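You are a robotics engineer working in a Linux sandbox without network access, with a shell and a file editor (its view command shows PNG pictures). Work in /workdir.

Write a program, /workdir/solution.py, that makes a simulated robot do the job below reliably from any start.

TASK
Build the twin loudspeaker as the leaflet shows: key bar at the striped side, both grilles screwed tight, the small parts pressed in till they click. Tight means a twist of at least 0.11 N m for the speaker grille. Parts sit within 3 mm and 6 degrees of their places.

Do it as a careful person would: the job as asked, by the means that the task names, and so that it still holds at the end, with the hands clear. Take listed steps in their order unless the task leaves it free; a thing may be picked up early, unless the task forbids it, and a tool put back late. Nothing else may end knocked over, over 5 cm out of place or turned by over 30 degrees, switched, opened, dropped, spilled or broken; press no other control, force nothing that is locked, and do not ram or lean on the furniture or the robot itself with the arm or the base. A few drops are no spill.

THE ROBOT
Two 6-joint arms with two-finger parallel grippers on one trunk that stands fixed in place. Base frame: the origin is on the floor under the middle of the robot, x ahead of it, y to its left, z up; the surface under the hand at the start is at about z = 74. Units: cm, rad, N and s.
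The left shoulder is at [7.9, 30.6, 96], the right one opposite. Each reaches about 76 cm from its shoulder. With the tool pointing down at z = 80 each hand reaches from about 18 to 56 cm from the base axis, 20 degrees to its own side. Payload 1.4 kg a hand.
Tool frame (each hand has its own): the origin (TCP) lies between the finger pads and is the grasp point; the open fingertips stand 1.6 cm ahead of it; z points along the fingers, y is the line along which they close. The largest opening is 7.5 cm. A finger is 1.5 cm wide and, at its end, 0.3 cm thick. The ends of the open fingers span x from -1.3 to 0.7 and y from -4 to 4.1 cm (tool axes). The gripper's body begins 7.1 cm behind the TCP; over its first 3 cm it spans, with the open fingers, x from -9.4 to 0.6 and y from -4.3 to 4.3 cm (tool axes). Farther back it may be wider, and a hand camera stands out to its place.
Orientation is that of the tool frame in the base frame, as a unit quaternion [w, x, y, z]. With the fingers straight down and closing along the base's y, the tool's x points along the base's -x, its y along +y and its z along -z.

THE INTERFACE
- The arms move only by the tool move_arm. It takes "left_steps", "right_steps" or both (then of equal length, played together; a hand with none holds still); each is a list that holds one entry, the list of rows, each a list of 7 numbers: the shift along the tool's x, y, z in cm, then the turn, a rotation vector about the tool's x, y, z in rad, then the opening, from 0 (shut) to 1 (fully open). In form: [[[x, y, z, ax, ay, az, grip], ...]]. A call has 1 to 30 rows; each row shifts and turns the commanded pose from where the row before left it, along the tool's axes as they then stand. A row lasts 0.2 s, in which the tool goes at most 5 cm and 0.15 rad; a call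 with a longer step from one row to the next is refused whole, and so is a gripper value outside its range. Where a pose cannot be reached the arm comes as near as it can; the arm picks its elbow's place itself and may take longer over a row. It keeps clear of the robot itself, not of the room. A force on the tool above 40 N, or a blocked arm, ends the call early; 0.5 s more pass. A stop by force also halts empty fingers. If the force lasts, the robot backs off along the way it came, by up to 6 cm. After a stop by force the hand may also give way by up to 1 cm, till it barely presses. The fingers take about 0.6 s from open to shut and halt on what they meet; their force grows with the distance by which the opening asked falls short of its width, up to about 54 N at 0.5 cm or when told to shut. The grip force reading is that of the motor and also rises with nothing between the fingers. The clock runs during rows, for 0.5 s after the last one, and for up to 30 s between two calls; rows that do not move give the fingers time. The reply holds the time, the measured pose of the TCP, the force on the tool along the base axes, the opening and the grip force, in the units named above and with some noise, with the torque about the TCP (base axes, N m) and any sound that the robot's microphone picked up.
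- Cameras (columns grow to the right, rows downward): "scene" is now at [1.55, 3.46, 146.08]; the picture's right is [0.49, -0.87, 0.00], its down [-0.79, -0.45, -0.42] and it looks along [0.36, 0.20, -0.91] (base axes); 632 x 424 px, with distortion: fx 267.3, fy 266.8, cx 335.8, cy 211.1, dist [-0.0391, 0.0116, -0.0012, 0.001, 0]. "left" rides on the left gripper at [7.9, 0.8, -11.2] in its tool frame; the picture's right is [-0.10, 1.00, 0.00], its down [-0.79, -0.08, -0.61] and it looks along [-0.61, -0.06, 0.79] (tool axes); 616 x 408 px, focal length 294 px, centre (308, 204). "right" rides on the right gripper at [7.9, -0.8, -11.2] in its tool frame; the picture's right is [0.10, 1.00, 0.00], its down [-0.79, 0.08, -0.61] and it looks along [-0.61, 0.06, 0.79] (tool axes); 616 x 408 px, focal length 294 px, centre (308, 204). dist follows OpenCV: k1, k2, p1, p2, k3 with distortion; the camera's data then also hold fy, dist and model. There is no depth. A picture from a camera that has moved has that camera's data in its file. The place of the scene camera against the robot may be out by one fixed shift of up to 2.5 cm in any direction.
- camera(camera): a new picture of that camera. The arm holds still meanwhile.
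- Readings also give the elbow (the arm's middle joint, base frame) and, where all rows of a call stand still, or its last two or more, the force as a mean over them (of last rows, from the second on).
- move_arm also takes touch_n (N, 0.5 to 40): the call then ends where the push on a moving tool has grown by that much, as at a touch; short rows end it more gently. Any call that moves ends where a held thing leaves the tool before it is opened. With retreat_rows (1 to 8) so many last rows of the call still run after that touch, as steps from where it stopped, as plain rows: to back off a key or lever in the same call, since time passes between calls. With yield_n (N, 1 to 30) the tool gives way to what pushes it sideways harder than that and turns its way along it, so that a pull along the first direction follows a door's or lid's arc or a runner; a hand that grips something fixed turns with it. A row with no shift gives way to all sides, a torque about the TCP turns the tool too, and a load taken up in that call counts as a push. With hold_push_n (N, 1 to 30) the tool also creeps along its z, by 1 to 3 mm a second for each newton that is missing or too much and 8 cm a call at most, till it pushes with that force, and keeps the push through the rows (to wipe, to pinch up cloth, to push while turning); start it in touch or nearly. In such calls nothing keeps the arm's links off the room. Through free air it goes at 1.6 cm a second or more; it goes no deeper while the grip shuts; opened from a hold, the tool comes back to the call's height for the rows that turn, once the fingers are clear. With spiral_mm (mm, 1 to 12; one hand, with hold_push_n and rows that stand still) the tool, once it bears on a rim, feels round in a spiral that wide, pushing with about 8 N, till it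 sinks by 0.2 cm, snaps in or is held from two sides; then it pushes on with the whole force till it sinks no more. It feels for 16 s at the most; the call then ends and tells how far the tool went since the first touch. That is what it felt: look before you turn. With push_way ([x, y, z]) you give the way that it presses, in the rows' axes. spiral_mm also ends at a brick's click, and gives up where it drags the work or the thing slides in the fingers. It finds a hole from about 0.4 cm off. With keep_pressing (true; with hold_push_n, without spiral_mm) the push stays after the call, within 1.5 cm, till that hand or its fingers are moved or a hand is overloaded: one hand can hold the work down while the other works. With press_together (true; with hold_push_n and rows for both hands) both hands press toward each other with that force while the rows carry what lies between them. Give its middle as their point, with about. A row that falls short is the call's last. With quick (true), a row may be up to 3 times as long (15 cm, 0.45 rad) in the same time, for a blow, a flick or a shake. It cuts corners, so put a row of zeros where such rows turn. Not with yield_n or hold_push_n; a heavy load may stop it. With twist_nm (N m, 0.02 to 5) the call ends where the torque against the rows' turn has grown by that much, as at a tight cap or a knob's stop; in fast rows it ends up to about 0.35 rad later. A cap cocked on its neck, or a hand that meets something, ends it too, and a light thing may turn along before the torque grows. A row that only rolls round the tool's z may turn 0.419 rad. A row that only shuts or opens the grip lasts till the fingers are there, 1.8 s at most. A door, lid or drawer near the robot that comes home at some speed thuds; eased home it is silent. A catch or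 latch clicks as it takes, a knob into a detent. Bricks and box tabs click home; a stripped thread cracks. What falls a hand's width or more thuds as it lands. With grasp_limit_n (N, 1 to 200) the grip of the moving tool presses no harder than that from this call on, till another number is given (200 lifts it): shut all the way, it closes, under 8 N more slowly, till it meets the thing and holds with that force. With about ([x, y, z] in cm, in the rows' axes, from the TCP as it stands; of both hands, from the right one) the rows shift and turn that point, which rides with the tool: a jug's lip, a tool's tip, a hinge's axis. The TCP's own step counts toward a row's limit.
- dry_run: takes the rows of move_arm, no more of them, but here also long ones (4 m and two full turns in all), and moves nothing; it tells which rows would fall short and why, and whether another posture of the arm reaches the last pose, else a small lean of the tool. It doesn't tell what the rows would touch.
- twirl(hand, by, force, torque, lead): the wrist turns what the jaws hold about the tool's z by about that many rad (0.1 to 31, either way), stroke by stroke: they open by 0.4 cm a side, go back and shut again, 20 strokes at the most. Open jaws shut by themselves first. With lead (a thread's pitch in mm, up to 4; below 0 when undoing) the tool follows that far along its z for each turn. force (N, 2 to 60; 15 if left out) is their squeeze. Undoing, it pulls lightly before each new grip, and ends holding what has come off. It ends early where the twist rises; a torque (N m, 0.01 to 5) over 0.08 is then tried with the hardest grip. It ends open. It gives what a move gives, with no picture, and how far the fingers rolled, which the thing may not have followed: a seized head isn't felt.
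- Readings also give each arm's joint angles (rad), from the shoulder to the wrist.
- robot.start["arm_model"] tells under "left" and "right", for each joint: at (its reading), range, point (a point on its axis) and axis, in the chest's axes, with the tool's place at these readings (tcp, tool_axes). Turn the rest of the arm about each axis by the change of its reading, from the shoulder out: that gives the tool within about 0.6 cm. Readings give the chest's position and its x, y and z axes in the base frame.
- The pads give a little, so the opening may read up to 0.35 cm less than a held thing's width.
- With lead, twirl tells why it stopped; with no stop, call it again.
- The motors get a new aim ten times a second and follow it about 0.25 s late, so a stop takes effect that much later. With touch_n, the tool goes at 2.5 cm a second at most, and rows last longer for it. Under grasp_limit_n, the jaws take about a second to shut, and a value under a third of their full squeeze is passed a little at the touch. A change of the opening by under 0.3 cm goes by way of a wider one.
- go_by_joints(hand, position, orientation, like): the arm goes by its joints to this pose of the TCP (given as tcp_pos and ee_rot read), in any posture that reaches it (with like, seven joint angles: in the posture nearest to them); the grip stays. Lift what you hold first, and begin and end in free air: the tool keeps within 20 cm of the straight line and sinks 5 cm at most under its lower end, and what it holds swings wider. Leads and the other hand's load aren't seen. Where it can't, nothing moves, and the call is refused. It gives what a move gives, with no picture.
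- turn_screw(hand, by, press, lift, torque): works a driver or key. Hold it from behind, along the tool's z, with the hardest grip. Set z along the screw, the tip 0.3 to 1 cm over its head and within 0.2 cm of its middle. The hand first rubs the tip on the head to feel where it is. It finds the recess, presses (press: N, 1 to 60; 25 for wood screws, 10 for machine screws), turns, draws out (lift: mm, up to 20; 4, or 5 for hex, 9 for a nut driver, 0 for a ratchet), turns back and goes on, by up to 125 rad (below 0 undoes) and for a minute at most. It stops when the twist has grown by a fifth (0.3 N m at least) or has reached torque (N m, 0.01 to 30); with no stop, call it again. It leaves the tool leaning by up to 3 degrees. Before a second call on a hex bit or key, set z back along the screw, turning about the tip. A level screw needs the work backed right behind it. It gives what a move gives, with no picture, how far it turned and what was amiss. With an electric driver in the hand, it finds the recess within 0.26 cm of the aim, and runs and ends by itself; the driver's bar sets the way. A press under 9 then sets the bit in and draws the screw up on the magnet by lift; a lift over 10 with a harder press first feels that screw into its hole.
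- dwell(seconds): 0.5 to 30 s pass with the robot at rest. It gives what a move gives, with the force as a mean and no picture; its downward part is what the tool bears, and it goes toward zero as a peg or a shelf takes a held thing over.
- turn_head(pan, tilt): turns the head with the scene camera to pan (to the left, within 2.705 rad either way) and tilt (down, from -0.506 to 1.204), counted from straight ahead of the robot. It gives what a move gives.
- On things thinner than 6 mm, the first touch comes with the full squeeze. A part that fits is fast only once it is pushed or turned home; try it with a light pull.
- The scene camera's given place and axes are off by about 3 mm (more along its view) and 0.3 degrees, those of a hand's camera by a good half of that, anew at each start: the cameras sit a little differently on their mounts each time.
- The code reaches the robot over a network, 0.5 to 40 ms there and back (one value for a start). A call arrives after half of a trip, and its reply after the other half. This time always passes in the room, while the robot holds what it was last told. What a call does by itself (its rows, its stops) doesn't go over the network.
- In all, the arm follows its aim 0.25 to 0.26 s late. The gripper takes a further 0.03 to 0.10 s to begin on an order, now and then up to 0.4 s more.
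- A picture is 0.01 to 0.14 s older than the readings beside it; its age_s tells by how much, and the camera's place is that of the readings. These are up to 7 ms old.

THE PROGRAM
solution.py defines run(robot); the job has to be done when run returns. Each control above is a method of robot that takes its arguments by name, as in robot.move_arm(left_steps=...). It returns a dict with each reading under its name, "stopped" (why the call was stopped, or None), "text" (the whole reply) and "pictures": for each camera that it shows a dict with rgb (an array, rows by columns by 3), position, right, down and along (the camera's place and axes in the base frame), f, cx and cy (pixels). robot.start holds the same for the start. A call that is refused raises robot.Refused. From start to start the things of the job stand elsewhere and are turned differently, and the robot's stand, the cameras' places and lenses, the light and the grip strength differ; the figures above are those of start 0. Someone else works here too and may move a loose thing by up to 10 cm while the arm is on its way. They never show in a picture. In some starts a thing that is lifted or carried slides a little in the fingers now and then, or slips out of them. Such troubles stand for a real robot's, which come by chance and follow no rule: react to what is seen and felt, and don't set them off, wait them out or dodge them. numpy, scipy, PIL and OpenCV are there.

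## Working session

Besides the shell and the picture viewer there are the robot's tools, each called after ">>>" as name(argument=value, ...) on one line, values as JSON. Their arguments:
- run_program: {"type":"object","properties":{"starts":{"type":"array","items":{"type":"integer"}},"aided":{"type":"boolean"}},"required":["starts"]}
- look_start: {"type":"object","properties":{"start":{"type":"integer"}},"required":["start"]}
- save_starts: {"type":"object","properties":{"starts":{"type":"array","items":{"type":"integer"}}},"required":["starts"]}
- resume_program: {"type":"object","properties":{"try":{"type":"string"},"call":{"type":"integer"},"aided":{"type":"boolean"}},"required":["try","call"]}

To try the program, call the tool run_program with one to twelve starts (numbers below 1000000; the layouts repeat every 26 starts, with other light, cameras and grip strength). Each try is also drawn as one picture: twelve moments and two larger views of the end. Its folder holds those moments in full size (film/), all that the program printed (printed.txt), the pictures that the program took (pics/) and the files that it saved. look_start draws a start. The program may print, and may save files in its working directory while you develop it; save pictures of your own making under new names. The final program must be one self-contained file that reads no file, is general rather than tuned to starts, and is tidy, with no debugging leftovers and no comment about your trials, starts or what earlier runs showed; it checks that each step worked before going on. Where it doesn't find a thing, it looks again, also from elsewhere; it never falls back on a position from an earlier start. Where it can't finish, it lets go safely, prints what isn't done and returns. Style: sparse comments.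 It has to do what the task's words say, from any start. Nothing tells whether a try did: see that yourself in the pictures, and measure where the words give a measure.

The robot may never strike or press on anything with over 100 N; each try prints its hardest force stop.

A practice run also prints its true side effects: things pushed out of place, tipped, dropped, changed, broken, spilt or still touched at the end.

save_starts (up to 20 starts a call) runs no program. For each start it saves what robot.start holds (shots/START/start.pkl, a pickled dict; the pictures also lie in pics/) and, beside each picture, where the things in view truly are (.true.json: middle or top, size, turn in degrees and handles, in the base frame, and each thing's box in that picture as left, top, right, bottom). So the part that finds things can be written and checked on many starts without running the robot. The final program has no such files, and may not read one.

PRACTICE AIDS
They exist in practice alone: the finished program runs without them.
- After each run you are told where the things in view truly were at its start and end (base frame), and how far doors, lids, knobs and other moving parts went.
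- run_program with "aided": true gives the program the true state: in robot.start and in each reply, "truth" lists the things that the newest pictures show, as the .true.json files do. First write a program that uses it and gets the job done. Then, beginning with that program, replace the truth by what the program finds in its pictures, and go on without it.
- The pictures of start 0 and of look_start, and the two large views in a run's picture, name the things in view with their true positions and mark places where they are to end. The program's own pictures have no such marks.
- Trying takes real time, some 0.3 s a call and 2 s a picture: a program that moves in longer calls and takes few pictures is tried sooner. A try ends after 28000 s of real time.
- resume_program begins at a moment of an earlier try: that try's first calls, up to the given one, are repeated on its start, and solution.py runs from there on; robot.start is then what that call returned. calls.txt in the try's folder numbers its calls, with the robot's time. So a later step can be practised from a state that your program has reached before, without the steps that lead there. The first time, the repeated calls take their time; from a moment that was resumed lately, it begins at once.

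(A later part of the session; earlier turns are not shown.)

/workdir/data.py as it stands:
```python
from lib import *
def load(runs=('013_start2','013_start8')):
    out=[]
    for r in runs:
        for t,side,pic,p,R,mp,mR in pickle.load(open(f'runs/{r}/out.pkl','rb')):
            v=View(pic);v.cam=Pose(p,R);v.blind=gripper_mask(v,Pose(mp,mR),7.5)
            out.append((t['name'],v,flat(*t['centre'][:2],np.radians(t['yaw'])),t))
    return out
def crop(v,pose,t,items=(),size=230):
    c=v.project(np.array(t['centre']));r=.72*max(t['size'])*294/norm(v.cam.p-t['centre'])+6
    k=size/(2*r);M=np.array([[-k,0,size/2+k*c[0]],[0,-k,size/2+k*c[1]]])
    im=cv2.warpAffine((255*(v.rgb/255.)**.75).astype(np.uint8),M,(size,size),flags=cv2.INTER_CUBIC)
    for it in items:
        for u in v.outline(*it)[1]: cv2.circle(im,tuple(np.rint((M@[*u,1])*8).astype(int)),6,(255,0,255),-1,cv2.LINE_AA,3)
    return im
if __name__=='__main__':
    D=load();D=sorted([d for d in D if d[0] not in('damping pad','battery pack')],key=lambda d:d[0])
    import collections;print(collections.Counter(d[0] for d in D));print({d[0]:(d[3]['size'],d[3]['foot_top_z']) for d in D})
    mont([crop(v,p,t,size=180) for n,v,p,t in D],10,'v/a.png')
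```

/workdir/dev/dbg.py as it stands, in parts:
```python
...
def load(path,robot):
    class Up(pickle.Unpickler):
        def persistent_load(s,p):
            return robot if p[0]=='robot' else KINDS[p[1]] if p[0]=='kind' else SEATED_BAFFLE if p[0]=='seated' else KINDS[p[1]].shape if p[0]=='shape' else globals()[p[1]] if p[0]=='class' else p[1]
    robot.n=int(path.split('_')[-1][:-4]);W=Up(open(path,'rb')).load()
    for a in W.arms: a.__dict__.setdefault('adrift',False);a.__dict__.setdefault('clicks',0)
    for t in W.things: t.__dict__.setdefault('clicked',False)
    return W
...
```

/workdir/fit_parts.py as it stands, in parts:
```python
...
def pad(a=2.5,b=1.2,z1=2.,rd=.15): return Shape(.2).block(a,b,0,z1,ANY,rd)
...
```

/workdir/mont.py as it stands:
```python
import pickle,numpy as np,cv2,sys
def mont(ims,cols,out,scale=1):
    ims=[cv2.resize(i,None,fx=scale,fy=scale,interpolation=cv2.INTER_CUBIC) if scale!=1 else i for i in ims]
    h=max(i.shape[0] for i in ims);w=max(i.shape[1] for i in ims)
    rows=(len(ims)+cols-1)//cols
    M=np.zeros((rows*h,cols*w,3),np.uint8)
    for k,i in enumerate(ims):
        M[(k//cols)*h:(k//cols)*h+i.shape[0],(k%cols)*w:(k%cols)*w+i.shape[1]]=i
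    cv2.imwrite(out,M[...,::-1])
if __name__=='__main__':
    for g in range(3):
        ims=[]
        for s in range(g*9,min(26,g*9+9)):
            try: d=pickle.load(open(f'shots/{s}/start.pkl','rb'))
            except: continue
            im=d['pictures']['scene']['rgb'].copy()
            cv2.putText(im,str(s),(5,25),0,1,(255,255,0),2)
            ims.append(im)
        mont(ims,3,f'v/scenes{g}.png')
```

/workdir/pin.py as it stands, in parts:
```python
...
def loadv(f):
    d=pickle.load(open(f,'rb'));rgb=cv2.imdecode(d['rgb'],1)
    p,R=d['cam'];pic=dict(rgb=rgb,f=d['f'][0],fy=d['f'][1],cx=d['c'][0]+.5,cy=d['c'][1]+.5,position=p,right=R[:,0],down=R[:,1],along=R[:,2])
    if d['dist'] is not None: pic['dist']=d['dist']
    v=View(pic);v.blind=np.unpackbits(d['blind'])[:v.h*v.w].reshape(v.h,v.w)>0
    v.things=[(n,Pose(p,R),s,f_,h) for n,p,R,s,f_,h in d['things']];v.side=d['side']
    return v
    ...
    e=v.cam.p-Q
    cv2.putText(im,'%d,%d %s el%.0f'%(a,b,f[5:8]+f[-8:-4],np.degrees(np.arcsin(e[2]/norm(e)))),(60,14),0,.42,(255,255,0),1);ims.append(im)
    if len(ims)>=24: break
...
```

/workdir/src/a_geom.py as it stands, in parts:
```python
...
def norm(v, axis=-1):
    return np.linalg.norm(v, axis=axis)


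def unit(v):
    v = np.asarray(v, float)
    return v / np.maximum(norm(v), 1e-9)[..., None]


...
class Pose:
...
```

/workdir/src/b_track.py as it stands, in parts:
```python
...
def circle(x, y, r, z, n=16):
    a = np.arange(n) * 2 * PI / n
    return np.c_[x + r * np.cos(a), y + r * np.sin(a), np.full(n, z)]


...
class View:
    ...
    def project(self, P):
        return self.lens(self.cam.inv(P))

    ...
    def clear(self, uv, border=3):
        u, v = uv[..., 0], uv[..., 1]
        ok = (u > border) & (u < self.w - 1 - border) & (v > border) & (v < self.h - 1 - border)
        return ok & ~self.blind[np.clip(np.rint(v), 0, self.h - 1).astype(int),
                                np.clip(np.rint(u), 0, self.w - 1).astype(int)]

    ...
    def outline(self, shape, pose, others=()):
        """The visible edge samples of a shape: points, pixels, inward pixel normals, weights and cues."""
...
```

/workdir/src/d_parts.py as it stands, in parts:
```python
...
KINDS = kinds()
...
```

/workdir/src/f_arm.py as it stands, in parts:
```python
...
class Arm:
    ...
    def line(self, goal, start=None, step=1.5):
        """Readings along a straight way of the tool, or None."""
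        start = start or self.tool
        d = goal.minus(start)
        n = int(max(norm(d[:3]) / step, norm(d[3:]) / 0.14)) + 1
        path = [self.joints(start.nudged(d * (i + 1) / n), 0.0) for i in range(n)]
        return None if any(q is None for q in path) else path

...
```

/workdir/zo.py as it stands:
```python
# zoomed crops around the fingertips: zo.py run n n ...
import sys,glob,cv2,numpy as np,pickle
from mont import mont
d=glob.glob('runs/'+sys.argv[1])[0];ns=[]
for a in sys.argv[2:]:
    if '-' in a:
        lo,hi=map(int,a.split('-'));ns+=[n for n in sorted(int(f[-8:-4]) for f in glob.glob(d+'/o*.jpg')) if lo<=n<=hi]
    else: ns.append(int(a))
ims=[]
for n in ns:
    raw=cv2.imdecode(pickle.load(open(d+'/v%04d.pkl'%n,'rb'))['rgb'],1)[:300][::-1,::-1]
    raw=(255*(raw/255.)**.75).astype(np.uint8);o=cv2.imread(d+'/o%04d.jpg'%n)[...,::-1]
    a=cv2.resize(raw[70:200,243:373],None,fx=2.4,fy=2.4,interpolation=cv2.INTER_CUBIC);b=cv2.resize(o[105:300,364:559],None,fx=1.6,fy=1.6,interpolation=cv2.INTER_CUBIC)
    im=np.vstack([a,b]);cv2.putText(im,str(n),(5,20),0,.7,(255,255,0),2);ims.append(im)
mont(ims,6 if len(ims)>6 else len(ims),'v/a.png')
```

```bash
cd /workdir; cut -c1-190 runs/021_start2/printed.txt | head -130
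```

```text
shift amplifier at 45.8, 48.0 left pitch 10 [43.91 50.26 74.  ] tilt 0
  grip miss [-0.49  0.39  0.42]
  width 2.13 of 2.2 21.0
   held match 0.59 of 192 1 [-0.08 -0.    2.  ] [  0.32  -0.35 -60.48]
  set down [-0.77  0.52 -0.26] [-0.09  0.12  0.01]
fit amplifier at 43.8, 49.9 left pitch 10 cost 0.4 short 0.0
  grip miss [ 0.97 -0.97  0.34]
  width 2.14 of 2.2 21.2
   hosts [match 0.75 of 268] [2]   held match 0.53 of 213 2 [0.62 0.   1.84] [-0.01 -0.65  0.9 ]
   hosts [match 0.72 of 245] [2]   held match 0.55 of 213 1 [ 0.64 -0.    1.81] [-0.15  0.48  0.85]
  aligned [-0.19  0.39 10.94] [-0.13  0.47 -0.05] 213
  lowered [0.51 0.   1.47] [-0.05  0.63 -0.  ] to 0.7999999999999996 214
  down [0.57 0.   1.28] [-0.05  0.63  0.  ] 215
  bore 3 [0.75 0.24 1.2 ] [-1.3 -0.3  2.5] 216
  measured [match 0.75 of 250] match 0.64 of 249 [0.14 0.37 1.17] [-0.36 -0.03  0.01] 221
== state amplifier after call 221 real 64 s, cpu 3
fit radio at 45.2, -34.6 right pitch 10 cost 0.7 short 0.0
  grip miss [ 0.92 -0.38  0.02]
  width 2.11 of 2.24 21.0
   hosts [match 0.73 of 238, match 0.49 of 168] [7, 3]   held match 0.63 of 119 1 [0.29 0.01 2.41] [ 0.36 -0.1   1.3 ]
   hosts [match 0.74 of 219, match 0.49 of 166] [2, 1]   held match 0.65 of 120 0 [0.29 0.01 2.4 ] [-1.71  0.12  0.14]
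   hosts [match 0.75 of 230, match 0.51 of 168] [1, 4]   held match 0.64 of 118 0 [0.3  0.01 2.39] [-1.71  0.26  0.97]
  aligned [ 0.17  0.3  11.3 ] [-2.24  1.16  0.38] 260
  lowered [1.33 1.26 5.19] [-2.33  1.26  0.35] to -0.8999999999999997 261
   hosts [match 0.73 of 216, match 0.25 of 143] [5, 8]   held match 0.68 of 119 0 [0.3  0.01 2.38] [-2.28  1.18  1.24]
  blocked [0.89 1.85 6.41] [-2.27  1.25  0.37] 262
   hosts [match 0.73 of 217, match 0.34 of 147] [2, 7]   held match 0.68 of 120 0 [0.31 0.01 2.38] [-3.08  1.98  0.88]
   hosts [match 0.72 of 218, match 0.46 of 146] [2, 4]   held match 0.67 of 120 0 [0.31 0.01 2.38] [-3.18  1.92  1.05]
  aligned [-1.32 -1.16  7.81] [-3.26  1.97  0.22] 289
  lowered [-1.4  -1.09  1.95] [-3.35  2.09 -0.  ] to -0.8999999999999997 290
  #291 move_arm heard: snap
  bore 6 [-1.85 -1.15 -1.61] [ 0.2 -0.4 10.6] 291
  measured [match 0.74 of 243, match 0.45 of 158] match 0.78 of 149 [-0.16 -0.42  1.37] [ 0.59 -0.94  1.69] 296
== state radio after call 296 real 157 s, cpu 6
fit baffle at 34.5, 30.0 left pitch 10 cost 1.6 short 0.0
  grip miss [-0.63 -0.86  0.32]
  width 2.37 of 2.4 46.8
   hosts [match 0.65 of 12] [0]   held match 0.75 of 657 0 [0.33 3.8  2.19] [-0.01  0.41  1.  ]
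   hosts [match 0.79 of 10] [1]   held match 0.74 of 657 0 [0.33 3.8  2.19] [0.01 0.29 1.12]
  aligned [ 0.6  -0.46  9.8 ] [0.03 0.27 0.22] 314
  lowered [ 1.33 -0.49  1.27] [0.34 0.52 0.12] to -1.5 315
  bore 3 [ 1.56 -0.57  0.9 ] [-1.3  0.7  1.4] 316
  measured [match 0.73 of 234] match 0.86 of 507 [ 0.28 -0.49  0.67] [ 0.05 -0.06 -0.02] 321
== state baffle after call 321 real 200 s, cpu 8
fit rivet at 56.0, 20.4 left pitch 10 cost 0.4 short 0.4
  grip miss [0.88 0.25 0.08]
  width 1.27 of 1.4 24.1
   hosts [match 0.87 of 251, match 0.79 of 231] [1, 2]   held match 0.51 of 16 3 [0.49 0.02 2.92] [  0.35   0.04 -26.2 ]
   hosts [match 0.86 of 215, match 0.78 of 150] [7, 2]   held match 0.54 of 16 0 [0.49 0.02 2.91] [ -0.28   0.41 -24.3 ]
   hosts [match 0.88 of 221, match 0.77 of 173] [1, 0]   held match 0.59 of 16 0 [0.48 0.02 2.9 ] [ -0.32  -0.1  -25.46]
  aligned [ 0.41  0.19 16.96] [-0.14  0.01  1.76] 341
  lowered [ 1.42 -0.49 13.51] [0.06 0.24 1.74] to 7.1 342
   hosts [match 0.87 of 212, match 0.79 of 138] [1, 1]   held match 0.65 of 16 1 [0.48 0.01 2.89] [ -0.31  -0.09 -25.47]
  blocked [ 2.15 -1.28 14.35] [-0.36 -0.02  1.73] 343
   hosts [match 0.88 of 212, match 0.77 of 124] [1, 1]   held match 0.64 of 16 0 [0.47 0.02 2.88] [ -0.34   0.07 -25.11]
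  aligned [-0.39  0.5  17.28] [-0.36  0.13  2.07] 349
  lowered [ 0.55 -0.18 13.67] [-0.16  0.36  2.08] to 7.1 350
   hosts [match 0.85 of 211, match 0.79 of 117] [5, 3]   held match 0.73 of 16 0 [0.48 0.02 2.88] [ -0.39   0.08 -25.1 ]
  blocked [ 1.61 -1.01 14.43] [-0.41  0.16  2.09] 351
   hosts [match 0.87 of 209, match 0.80 of 128] [0, 1]   held match 0.71 of 16 0 [0.47 0.02 2.87] [ -0.29   0.22 -25.43]
  aligned [-0.49 -0.29 17.02] [-0.29  0.28  1.78] 359
  lowered [-1.15  1.46  7.13] [0.66 1.07 1.85] to 7.1 360
  down [-1.72  2.55  2.99] [1.02 1.49 1.89] 361
  #362 move_arm heard: snap
  bore 3 [-2.19  2.64  2.19] [-3.5  1.1  2.5] 362
  measured [match 0.87 of 226, match 0.77 of 232] match 0.84 of 24 [-0.02  0.29  0.37] [-1.02 -1.59  0.  ] 367
== state rivet after call 367 real 260 s, cpu 11
fit rivet at 30.1, -3.9 left pitch 10 cost 0.4 short 0.4
  grip miss [ 0.02  1.18 -0.49]
  width 1.3 of 1.4 24.7
   hosts [match 0.88 of 268, match 0.76 of 608] [1, 0]   held match 0.35 of 17 1 [ 0.32 -0.    2.91] [ -0.51  -0.96 -14.05]
   hosts [match 0.87 of 248, match 0.74 of 594] [2, 1]   held match 0.36 of 17 0 [ 0.32 -0.01  2.92] [  0.02   0.19 -12.8 ]
   hosts [match 0.87 of 251, match 0.75 of 583] [0, 0]   held match 0.36 of 18 0 [ 0.32 -0.01  2.93] [  0.1    0.39 -12.31]
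  aligned [-0.18 -0.02 15.79] [0.07 0.39 1.98] 387
  lowered [-0.7   1.02  6.67] [0.65 0.93 1.96] to 7.1 388
  down [-0.68  1.26  2.67] [0.83 1.1  2.  ] 389
  bore 3 [-1.09  1.31  1.84] [-1.7  1.1  3.4] 390
  measured [match 0.83 of 325, match 0.76 of 600] match 0.86 of 24 [0.04 0.17 2.11] [-1.53 -1.07  0.  ] 395
  #400 move_arm heard: snap
  measured [match 0.83 of 314, match 0.76 of 595] match 0.85 of 24 [-0.21  0.03  1.23] [-1.77 -1.26  0.  ] 403
== state rivet after call 403 real 303 s, cpu 14
fit rivet at 39.2, -15.2 left pitch 26 cost 1.1 short 0.4
  grip miss [ 0.28 -0.02 -0.34]
  width 1.28 of 1.4 17.5
   hosts [match 0.75 of 117, match 0.69 of 217] [5, 1]   held match 0.38 of 19 0 [ 0.92 -0.    2.83] [-0.18  0.17 49.62]
   hosts [match 0.73 of 147, match 0.68 of 202] [3, 1]   held match 0.38 of 19 0 [0.92 0.   2.84] [-0.22  0.51 49.47]
  aligned [-0.24  0.32 16.66] [-0.47  0.4  -0.24] 432
  lowered [1.1  0.21 7.39] [-0.22  0.65 -0.3 ] to 7.1 433
  down [0.37 0.69 2.18] [-0.09  0.86 -0.28] 434
  bore 3 [0.24 0.69 1.42] [ 1.9 -2.3  4.8] 435
  measured [match 0.66 of 155, match 0.68 of 204] match 0.72 of 24 [-0.02  0.27  1.89] [-0.16 -1.44  0.  ] 440
  pressed 2 [1.55 0.1  2.76] [-0.6  0.4  2.4] 447
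  #448 move_arm heard: snap
  pressed 7 [0.97 0.35 0.38] [-2.4  1.1  7.3] 449
  measured [match 0.69 of 176, match 0.77 of 196] match 0.86 of 24 [0.02 0.32 1.46] [-1.04 -1.91  0.  ] 452
== state rivet after call 452 real 360 s, cpu 17
fit rivet at 43.3, -18.3 right pitch 18 cost 1.0 short 0.4
  grip miss [ 0.29 -0.31  0.27]
  width 1.23 of 1.4 19.2
   hosts [match 0.79 of 201, match 0.75 of 301] [3, 0]   held match 0.31 of 18 0 [ 0.79 -0.    2.8 ] [ 0.35 -0.45 24.33]
   hosts [match 0.80 of 181, match 0.75 of 308] [1, 0]   held match 0.35 of 19 5 [ 0.97 -0.01  2.85] [ 0.51 -1.89 25.52]
   hosts [match 0.80 of 180, match 0.75 of 302] [1, 0]   held match 0.36 of 19 0 [ 0.98 -0.02  2.85] [ 0.85 -2.21 25.28]
  aligned [-1.06  0.14 17.28] [ 1.2  -2.36  1.89] 489
  lowered [ 0.65  0.52 11.77] [ 1.01 -2.57  1.88] to 7.1 490
   hosts [match 0.78 of 174, match 0.75 of 305] [1, 0]   held match 0.33 of 18 0 [ 0.98 -0.02  2.85] [ 0.58 -2.94 26.11]
  blocked [ 1.22  1.12 12.59] [ 1.1  -2.69  1.86] 491
   hosts [match 0.79 of 182, match 0.75 of 309] [0, 0]   held match 0.31 of 19 0 [ 0.98 -0.02  2.85] [ 0.3  -2.1  25.67]
   hosts [match 0.79 of 182, match 0.76 of 311] [2, 1]   held match 0.32 of 19 0 [ 0.98 -0.02  2.85] [ 0.35 -1.9  25.77]
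  aligned [-1.52 -0.96 15.21] [ 0.38 -1.47  1.69] 518
  lowered [-0.59 -0.54 11.79] [ 0.4  -1.5   1.66] to 7.1 519
   hosts [match 0.79 of 175, match 0.75 of 303] [1, 1]   held match 0.39 of 18 1 [ 0.95 -0.02  2.84] [ 0.86 -2.78 25.97]
  blocked [-0.38  0.42 12.71] [ 1.35 -2.48  1.72] 520
   hosts [match 0.78 of 181, match 0.75 of 310] [0, 0]   held match 0.27 of 19 0 [ 0.95 -0.02  2.84] [ 0.63 -2.25 26.45]
   hosts [match 0.77 of 193, match 0.76 of 318] [2, 0]   held match 0.30 of 19 0 [ 0.95 -0.02  2.84] [ 0.41 -2.44 27.45]
  aligned [-0.71  0.54 15.55] [ 0.83 -1.92  3.31] 547
  lowered [ 0.77  1.24 11.88] [ 0.77 -2.01  3.23] to 7.1 548
   hosts [match 0.80 of 174, match 0.75 of 310] [2, 0]   held match 0.33 of 18 0 [ 0.95 -0.02  2.84] [ 0.48 -2.35 27.52]
  blocked [ 1.09  2.13 12.78] [ 0.88 -2.15  3.25] 549
   hosts [match 0.80 of 180, match 0.75 of 317] [0, 0]   held match 0.34 of 19 0 [ 0.95 -0.02  2.84] [ 0.09 -1.49 27.86]
   hosts [match 0.80 of 185, match 0.76 of 320] [0, 0]   held match 0.30 of 19 0 [ 0.95 -0.02  2.84] [-0.03 -1.79 28.87]
  aligned [-0.79 -1.47 13.91] [ 0.16 -1.3   2.59] 576
  lowered [-0.35  0.14 12.62] [ 0.31 -1.48  2.68] to 7.1 577
   hosts [match 0.80 of 174, match 0.75 of 305] [0, 0]   held match 0.35 of 18 0 [ 0.95 -0.02  2.84] [ 0.1  -1.6  26.94]
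  blocked [-0.3   0.47 12.93] [ 0.35 -1.51  2.69] 578
   hosts [match 0.78 of 187, match 0.76 of 313] [2, 0]   held match 0.27 of 19 0 [ 0.95 -0.02  2.84] [ 0.16 -2.1  27.99]
   hosts [match 0.80 of 182, match 0.76 of 317] [0, 0]   held match 0.27 of 19 0 [ 0.95 -0.02  2.84] [ 0.   -1.72 27.69]
  aligned [ 1.05  1.16 15.16] [ 0.27 -1.35  3.42] 605
  lowered [ 1.3   1.67 12.44] [ 0.26 -1.35  3.44] to 7.1 606
   hosts [match 0.80 of 175, match 0.75 of 312] [0, 0]   held match 0.32 of 18 0 [ 0.95 -0.02  2.84] [ 0.04 -1.51 27.71]
  blocked [ 1.5   1.96 12.81] [ 0.28 -1.43  3.46] 607
```

```bash
cd /workdir; ls runs/021_start2/o*.jpg | sed 's/.*o0*//;s/.jpg//' | tr '\n' ' '; python zo.py 021_start2 480-549
```

```text
176 179 184 188 195 197 202 206 213 221 224 229 233 243 252 262 272 281 296 302 305 309 314 321 323 327 331 338 340 343 349 351 359 367 369 373 377 381 387 395 403 405 415 424 429 432 440 452 455 459 463 472 481 491 501 510 520 530 539 549 559 568 578 588 597 607 617 626 636 
```

View /workdir/v/a.png

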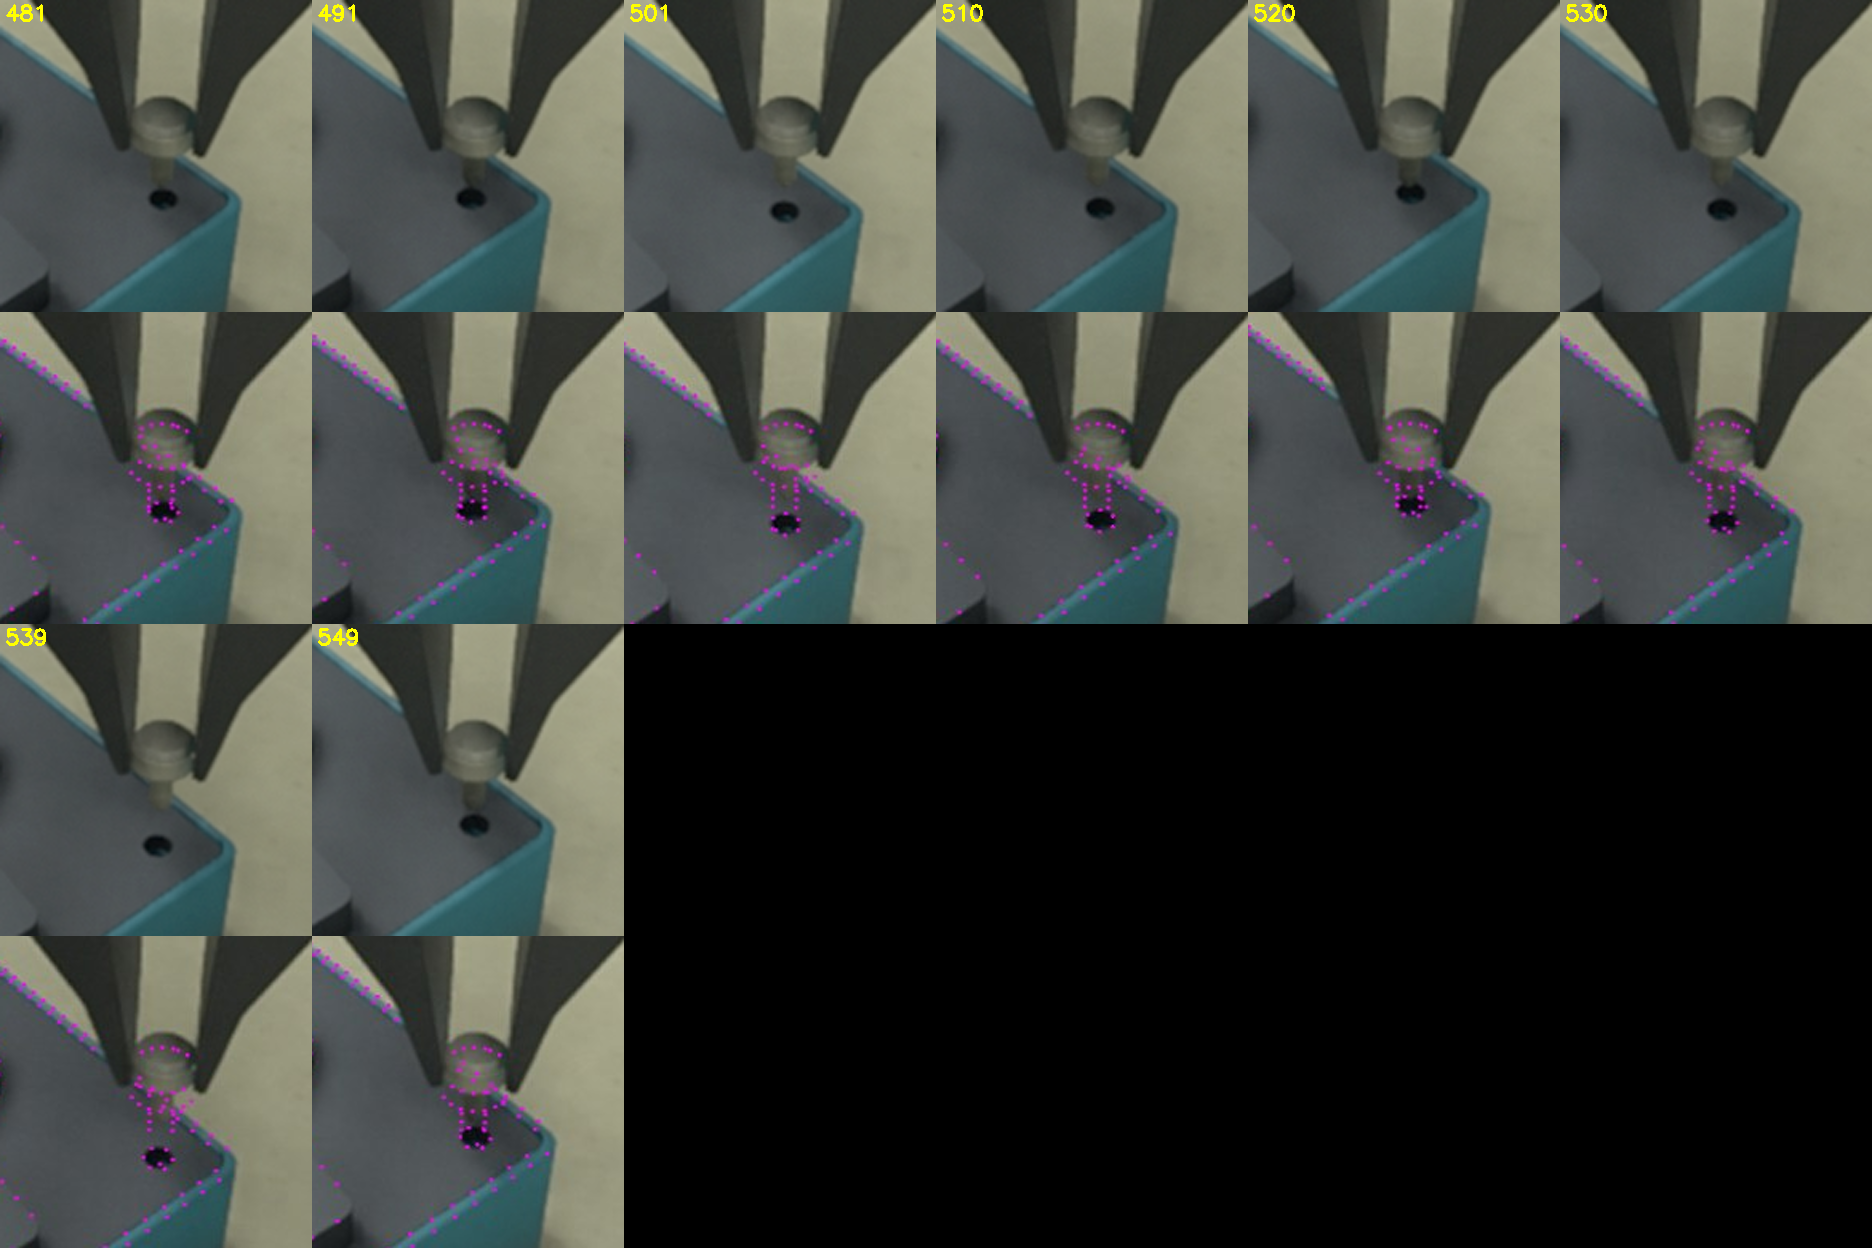

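```bash
cd /workdir; cat > side.py <<'E'
# rectified side views of a kind: side.py name runs-glob [held]
from pin import *
name=sys.argv[1];held=len(sys.argv)>3;c=[]
for f in sorted(glob.glob('runs/%s/v*.pkl'%sys.argv[2])):
    d=pickle.load(open(f,'rb'))
    for t in d['things']:
        if t[0]==name and t[3] and not t[4] and t[5]==held:
            e=d['cam'][0]-t[1];c.append((norm(e)/max(np.hypot(e[0],e[1])/norm(e),.1),f,Pose(t[1],t[2])))
c.sort(key=lambda x:x[0]);ims=[];seen=[]
K=KINDS[name];R=K.radius*1.15;top=K.hull[:,2].max();k=130/R
for s,f,pose in c:
    v=loadv(f);uv=v.project(pose(K.centre))
    if not v.clear(uv,15): continue
    if sum(norm(pose.p-p)<1.5 and norm(v.cam.p-e)<3 for p,e in seen)>=1: continue
    seen.append((pose.p,v.cam.p))
    r=unit(np.cross(pose.R[:,2],v.cam.p-pose.p));xs=np.arange(-R,R,1/k);zs=np.arange(top/2+1.4*R,top/2-1.4*R,-1/k)
    X,Z=np.meshgrid(xs,zs);W=pose.p+X[...,None]*r+Z[...,None]*pose.R[:,2]
    im=cv2.remap(v.rgb,v.project(W).astype(np.float32),None,cv2.INTER_CUBIC).astype(float)
    im=(255*np.clip(im/np.percentile(im,99.5),0,1)**.9).astype(np.uint8);im2=im.copy()
    P=pose(v.outline(K.shape,pose)[0]);n=np.cross(r,pose.R[:,2]);D=P-v.cam.p;Q=v.cam.p+D*(((pose.p-v.cam.p)@n)/(D@n))[:,None]-pose.p
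    for x,z in zip(Q@r,Q@pose.R[:,2]): cv2.circle(im,(int((x+R)*k),int((zs[0]-z)*k)),1,(255,0,0),-1)
    for z in np.arange(0,top+.6,.5):
        y=int((zs[0]-z)*k);cv2.line(im,(0,y),(10,y),(255,255,0),1)
    e=v.cam.p-pose.p
    cv2.putText(im,'%s el%.0f'%(f[5:8]+f[-8:-4],np.degrees(np.arcsin(e[2]/norm(e)))),(5,14),0,.42,(255,255,0),1);ims.append(im)
    if len(ims)>=14: break
mont(ims,7,'v/a.png')
E
python side.py rivet '0[12][16789]_*'; cp v/a.png v/b.png;  python side.py rivet '0[12][16789]_*' held
```

```text
(no output)
```

View /workdir/v/b.png

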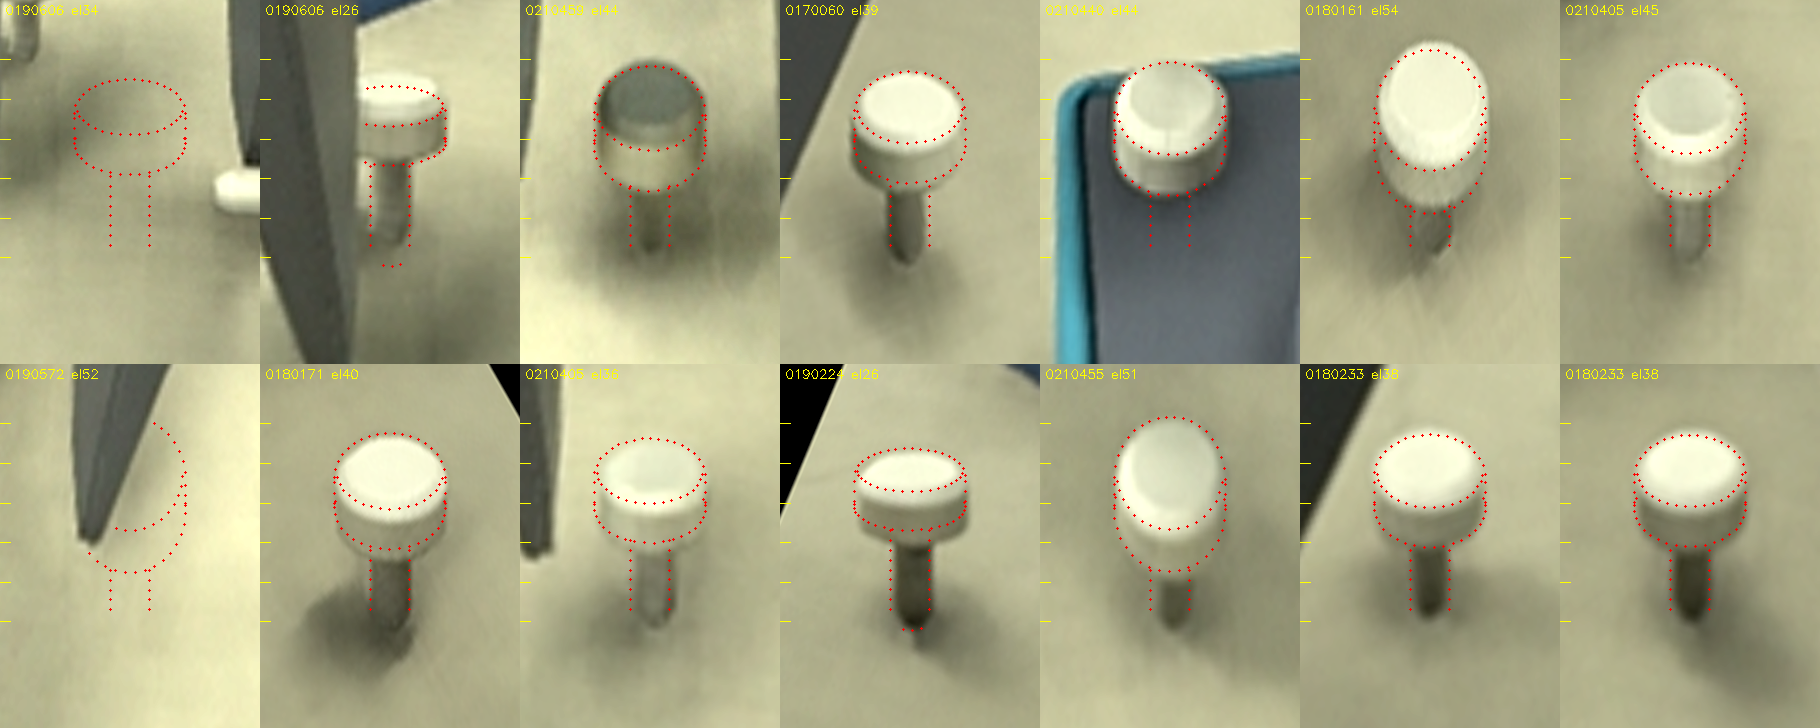

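View /workdir/v/a.png

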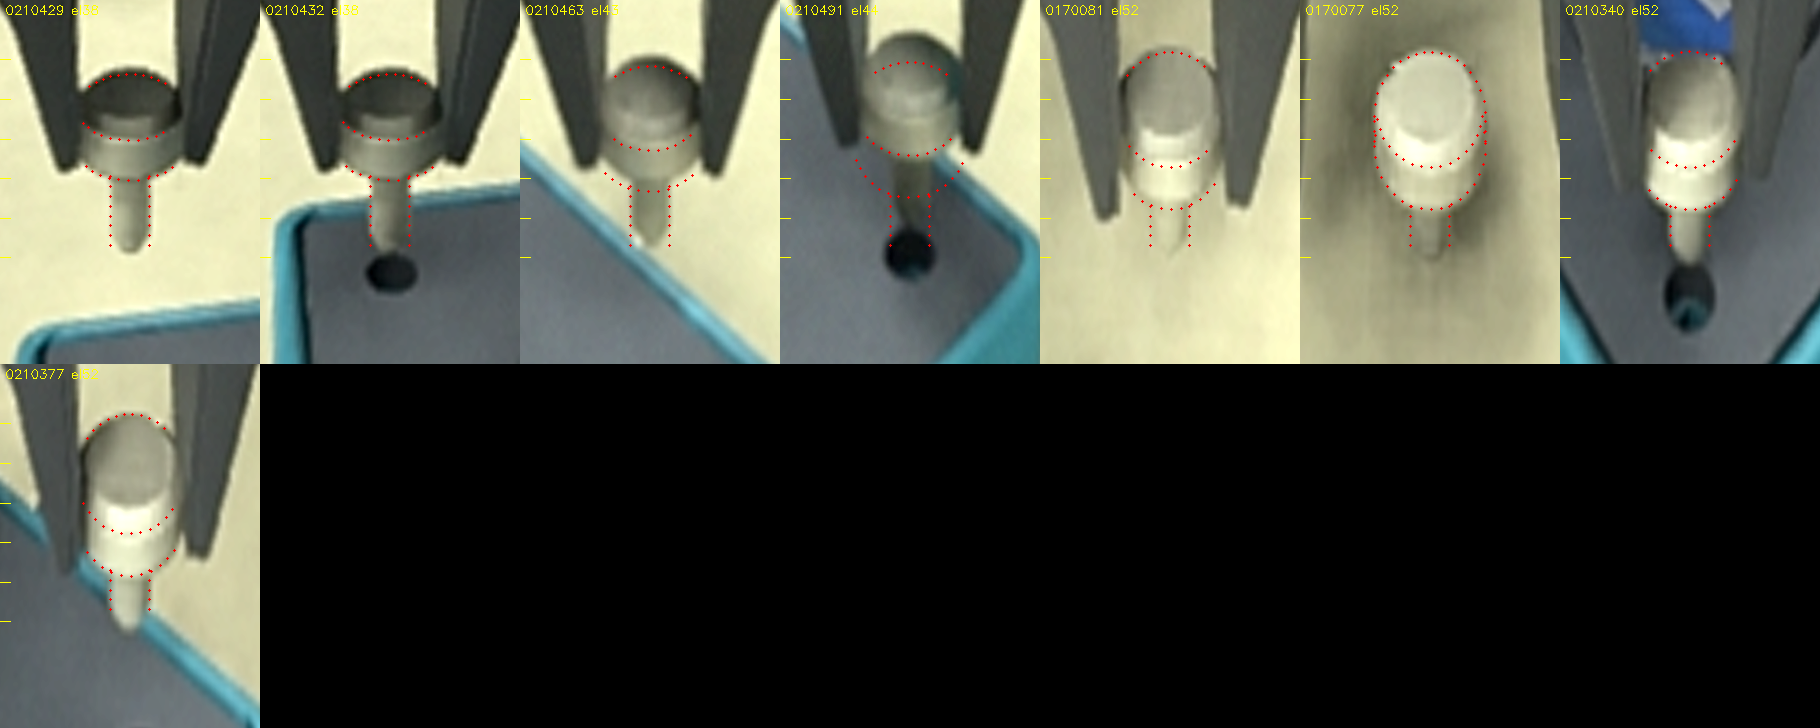

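```bash
cd /workdir; sed -i 's/if len(ims)>=14: break/if len(ims)>=int(os.environ.get("N",14)): break/' side.py; for k in red yellow white knob tube tweeter; do N=7 python side.py $k '0[12][16789]_*' && cp v/a.png v/k_$k.png; done; python - <<'E'
import cv2,numpy as np
ims=[cv2.imread('/workdir/v/k_%s.png'%k) for k in 'red yellow white knob tube tweeter'.split()]
w=max(i.shape[1] for i in ims)
ims=[np.pad(i,((0,0),(0,w-i.shape[1]),(0,0))) for i in ims]
cv2.imwrite('/workdir/v/a.png',cv2.resize(np.vstack(ims),None,fx=.8,fy=.8,interpolation=cv2.INTER_AREA))
E
```

```text
Traceback (most recent call last):
  File "/workdir/side.py", line 27, in <module>
    mont(ims,7,'v/a.png')
    ~~~~^^^^^^^^^^^^^^^^^
  File "/workdir/mont.py", line 4, in mont
    h=max(i.shape[0] for i in ims);w=max(i.shape[1] for i in ims)
ValueError: max() iterable argument is empty
[ WARN:0@0.106] global loadsave.cpp:275 findDecoder imread_('/workdir/v/k_knob.png'): can't open/read file: check file path/integrity
Traceback (most recent call last):
  File "<stdin>", line 3, in <module>
  File "<stdin>", line 3, in <genexpr>
AttributeError: 'NoneType' object has no attribute 'shape'
```

View /workdir/v/a.png

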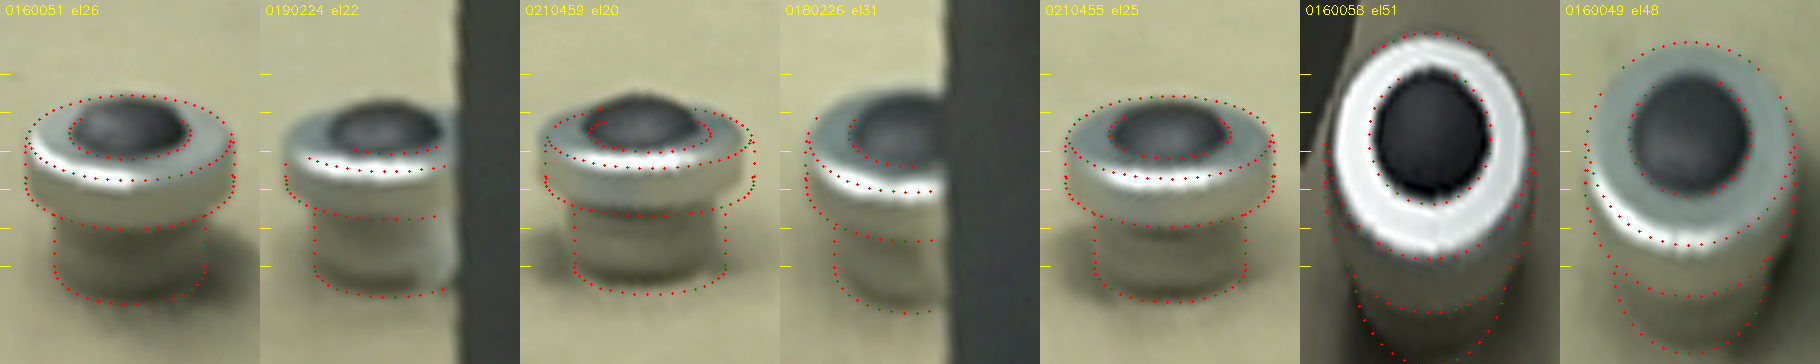

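```bash
cd /workdir; python - <<'E'
import cv2,numpy as np
ims=[cv2.imread('/workdir/v/k_%s.png'%k) for k in 'red yellow white tube'.split()]
w=max(i.shape[1] for i in ims)
ims=[np.pad(i,((0,0),(0,w-i.shape[1]),(0,0))) for i in ims]
cv2.imwrite('/workdir/v/a.png',cv2.resize(np.vstack(ims),None,fx=.8,fy=.8,interpolation=cv2.INTER_AREA))
E
cat fit_parts.py | head -50; python -c "
import json,glob
for f in sorted(glob.glob('shots/2/pics/*.true.json'))[:1]:
    d=json.load(open(f));print(type(d));
    for t in (d if isinstance(d,list) else d.get('things',d)): print(t)
" | cut -c1-220
```

```text
from data import *
D=load()
def pin(z0,z1,col,r=.7,rd=.12,rs=.25,top=LIGHT):
    S=Shape(.12).turned(r,z0,z1,col,top,rd)
    return S.drum(0,0,rs,0,z0).pen(.5,col).flank(0,0,rs,.1,rs,z0).pen(.5,ANY,col,True).ring(0,0,rs-.03,0)
def rivet(z0=1.4,z1=1.95,r=.7,rd=.12): return pin(z0,z1,ANY,r,rd)
def ybutton(z0=.8,z1=1.55,r=.7,rd=.12): return pin(z0,z1,YELLOW,r,rd)
def rbutton(z0=.8,z1=1.55,r=.7,rd=.12): return pin(z0,z1,RED,r,rd)
def tube(r=1.35,z0=2.8,z1=3.4,rd=.05,rs=.965,ri=.81,zb=0.):
    S=Shape(.16).turned(r,z0,z1,RED,rounded=rd)
    return S.drum(0,0,rs,0,z0).pen(1,RED).flank(0,0,rs,.1,rs,z0).pen(1,ANY,RED,True).ring(0,0,rs,zb).pen(1,LIGHT).ring(0,0,ri,z1,hole=True)
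def tweeter(r=1.35,z0=1.15,z1=1.75,rd=.08,rs=.97,ri=.8):
    S=Shape(.16).turned(r,z0,z1,ANY,ANY,rd)
    return S.drum(0,0,rs,0,z0).pen(.5,ANY).flank(0,0,rs,.1,rs,z0).pen(.5,ANY,ANY,True).ring(0,0,rs,0).drum(0,0,.6,z1,z1+.25).pen(1.5,LIGHT).ring(0,0,ri,z1,hole=True)
def driver(r=2.2,z0=2.35,z1=3.,rd=.04,rs=1.28,zs=1.,rc=2.05,rb=1.3):
    S=Shape(.22).turned(r,z0,z1,DARK,rounded=rd)
    S.flank(0,0,rb,zs,rc,z0).drum(0,0,rs,0,z0).pen(1,ANY,DARK,True).ring(0,0,rs,zs).pen(.5).flank(0,0,rs,0,rs,zs).ring(0,0,rs,0)
    return S
def grille(r=2.95,z0=0.,z1=1.15,rd=.15): return Shape(.25).turned(r,z0,z1,ANY,rounded=rd)
def pad(a=2.5,b=1.2,z1=2.,rd=.15): return Shape(.2).block(a,b,0,z1,ANY,rd)
def radio(a=.92,b=1.3,z0=.55,z1=.68,c=.8,d=1.12,z2=1.35,e=.6,f=.82):
    S=Shape(.12).box(0,0,a,b,z0,z1).pen(1,ANY,RED,True).rect(0,0,a,b,z0).pen(1,ANY,RED).rect(0,0,a,b,z1)
    S.box(0,0,c,d,z1,z2).pen(1,LIGHT,RED).rect(0,0,c,d,z2).pen(1.5,RED).rect(0,0,e,f,z2+.03,hole=True)
    return S
def amp(a=3.3,b=2.3,t=.16,hx=.5,ha=1.1,hb=1.1,hz=1.4,sx=-2.2,sa=.46,sb=1.,sz=.8,ia=.16,ib=.64,rh=.23,cx=2.62,cy=-.6,cy2=-1.55,cr=.36,cz=1.27,px=2.7,py=1.7,hy=0.,sy=.55):
    S=Shape(.18).box(0,0,a,b,0,t).pen(1,LIGHT,GREEN).rect(0,0,a,b,t,.15).pen(1,ANY,GREEN,True).rect(0,0,a,b,0,.15)
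    S.box(hx,hy,ha,hb,t,hz).pen(.6,GREY).rect(hx,hy,ha,hb,t).pen(.6,LIGHT).rect(hx,hy,ha,hb,hz)
    S.box(sx,sy,sa,sb,t,sz).pen(1,LIGHT,GREY).rect(sx,sy,sa,sb,sz).pen(1,DARK).rect(sx,sy,sa,sb,t).pen(1,LIGHT).rect(sx,sy,ia,ib,sz,.02,hole=True)
    for s in (1,-1): S.pen(1.5,GREEN).ring(s*px,s*py,rh,t,hole=True)
    for y in (cy,cy2): S.drum(cx,y,cr,t,cz).pen(.7,GREY).ring(cx,y,cr,cz).flank(cx,y,cr,t,cr,cz)
    return S
def battery(a=3.5,b=1.85,z1=1.8,rd=.4,la=.82,lb=1.22,lx=0.):
    return Shape(.22).block(a,b,0,z1,BLUE,rd).pen(1,BLUE).rect(lx,0,la,lb,z1,hole=True)
import inspect
def go(name,make,free,extra=(),**fix):
    V=[d for d in D if d[0] in name]
    th={k:p.default for k,p in inspect.signature(make).parameters.items() if p.default is not inspect._empty};th.update(fix)
    I=prior_info([.2,.2,.12,.004,.004,.02]);S=make(**th)
    F=[seek(v,S,p,I,12) for n,v,p,t in V];keep=[i for i,f in enumerate(F) if f.match>.2];V=[V[i] for i in keep]
    ps=[Pose([*F[i].pose.p[:2],74],rz(F[i].pose.yaw)) for i in keep]
    print(name);th,ps=bundle(make,th,[d[1] for d in V],ps,free,psig=(.3,.3,.1,.004,.004,.02),tsig=.3)
    print(' dz',np.array([p.p[2]-74 for p in ps]))
    S=make(**th);return [crop(v,p,t,[(S,q)],size=300) for (n,v,p,t),q in list(zip(V,ps))[::-1][:3]]
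if __name__=='__main__':
    ims=go('push rivet',rivet,['z0','rd'])+go('yellow button',ybutton,['z0','rd'])+go('red button',rbutton,['z0','rd'])+go('bass tube',tube,['z0','rs','ri','rd'])
    ims+=go('tweeter',tweeter,['z0','z1','rs','ri','rd'])+go('speaker driver',driver,['z0','rs','zs','rc','rb','rd'])+go('speaker grille',grille,['r','z1','rd'])
    ims+=go('damping pad',pad,['z1','rd'])+go('radio module',radio,['a','z0','z1','c','d','e','f'])+go('amplifier board',amp,'hx ha hb hz sx sy sa sb sz ia ib cx cy cy2 cz rh hy'.split())+go('battery pack',battery,['b','rd','la','lb'])
    mont(ims,6,'v/a.png')
<class 'dict'>
{'name': 'speaker case', 'centre': [53.0, 5.0, 76.5], 'size': [22.6, 11.6, 5.0], 'yaw': -90.0, 'tilt': 0, 'foot_top_z': [74.0, 79.0], 'box': [238, 211, 377, 305]}
{'name': 'battery pack', 'centre': [49.7, 24.8, 74.9], 'size': [7.0, 3.7, 1.8], 'yaw': 36.0, 'tilt': 0, 'foot_top_z': [74.0, 75.8]}
{'name': 'amplifier board', 'centre': [41.2, 11.5, 74.7], 'size': [6.6, 4.6, 1.4], 'yaw': 88.0, 'tilt': 0, 'foot_top_z': [74.0, 75.4], 'box': [308, 163, 358, 197]}
{'name': 'damping pad', 'centre': [49.3, 33.1, 75.0], 'size': [5.0, 2.4, 2.0], 'yaw': -110.0, 'tilt': 0, 'foot_top_z': [74.0, 76.0], 'box': [460, 196, 503, 221]}
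{'name': 'damping pad', 'centre': [35.6, 50.0, 75.0], 'size': [5.0, 2.4, 2.0], 'yaw': 114.0, 'tilt': 0, 'foot_top_z': [74.0, 76.0]}
{'name': 'baffle plate', 'centre': [36.3, 29.5, 74.7], 'size': [21.9, 10.9, 1.4], 'yaw': -88.0, 'tilt': 0, 'foot_top_z': [74.0, 75.4], 'box': [386, 65, 580, 177]}
{'name': 'speaker driver', 'centre': [32.8, -38.4, 75.5], 'size': [4.4, 4.4, 3.0], 'yaw': 23.0, 'tilt': 0, 'foot_top_z': [74.0, 77.0]}
{'name': 'speaker driver', 'centre': [40.9, -0.9, 75.5], 'size': [4.4, 4.4, 3.0], 'yaw': 115.0, 'tilt': 0, 'foot_top_z': [74.0, 77.0], 'box': [238, 183, 259, 217]}
{'name': 'radio module', 'centre': [45.7, -35.0, 74.7], 'size': [1.8, 2.6, 1.4], 'yaw': -166.0, 'tilt': 0, 'foot_top_z': [74.0, 75.4], 'box': [4, 246, 31, 262]}
{'name': 'push rivet', 'centre': [57.1, 19.6, 75.0], 'size': [1.4, 1.4, 2.0], 'yaw': 84.0, 'tilt': 0, 'foot_top_z': [74.0, 75.9], 'box': [386, 253, 394, 264]}
{'name': 'push rivet', 'centre': [39.9, -15.6, 75.0], 'size': [1.4, 1.4, 2.0], 'yaw': -84.0, 'tilt': 0, 'foot_top_z': [74.0, 75.9], 'box': [122, 199, 135, 212]}
{'name': 'push rivet', 'centre': [34.4, 9.7, 75.0], 'size': [1.4, 1.4, 2.0], 'yaw': -67.0, 'tilt': 0, 'foot_top_z': [74.0, 75.9], 'box': [310, 134, 322, 146]}
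{'name': 'push rivet', 'centre': [44.0, -18.9, 75.0], 'size': [1.4, 1.4, 2.0], 'yaw': 152.0, 'tilt': 0, 'foot_top_z': [74.0, 75.9], 'box': [113, 225, 126, 238]}
{'name': 'speaker grille', 'centre': [40.8, -26.9, 74.6], 'size': [5.9, 5.9, 1.2], 'yaw': -134.0, 'tilt': 0, 'foot_top_z': [74.0, 75.1], 'box': [25, 199, 80, 238]}
{'name': 'speaker grille', 'centre': [45.0, -52.5, 74.6], 'size': [5.9, 5.9, 1.2], 'yaw': -105.0, 'tilt': 0, 'foot_top_z': [74.0, 75.1]}
{'name': 'tweeter', 'centre': [61.1, -34.0, 75.1], 'size': [2.7, 2.7, 2.2], 'yaw': 28.0, 'tilt': 0, 'foot_top_z': [74.0, 76.2], 'box': [73, 307, 93, 323]}
```

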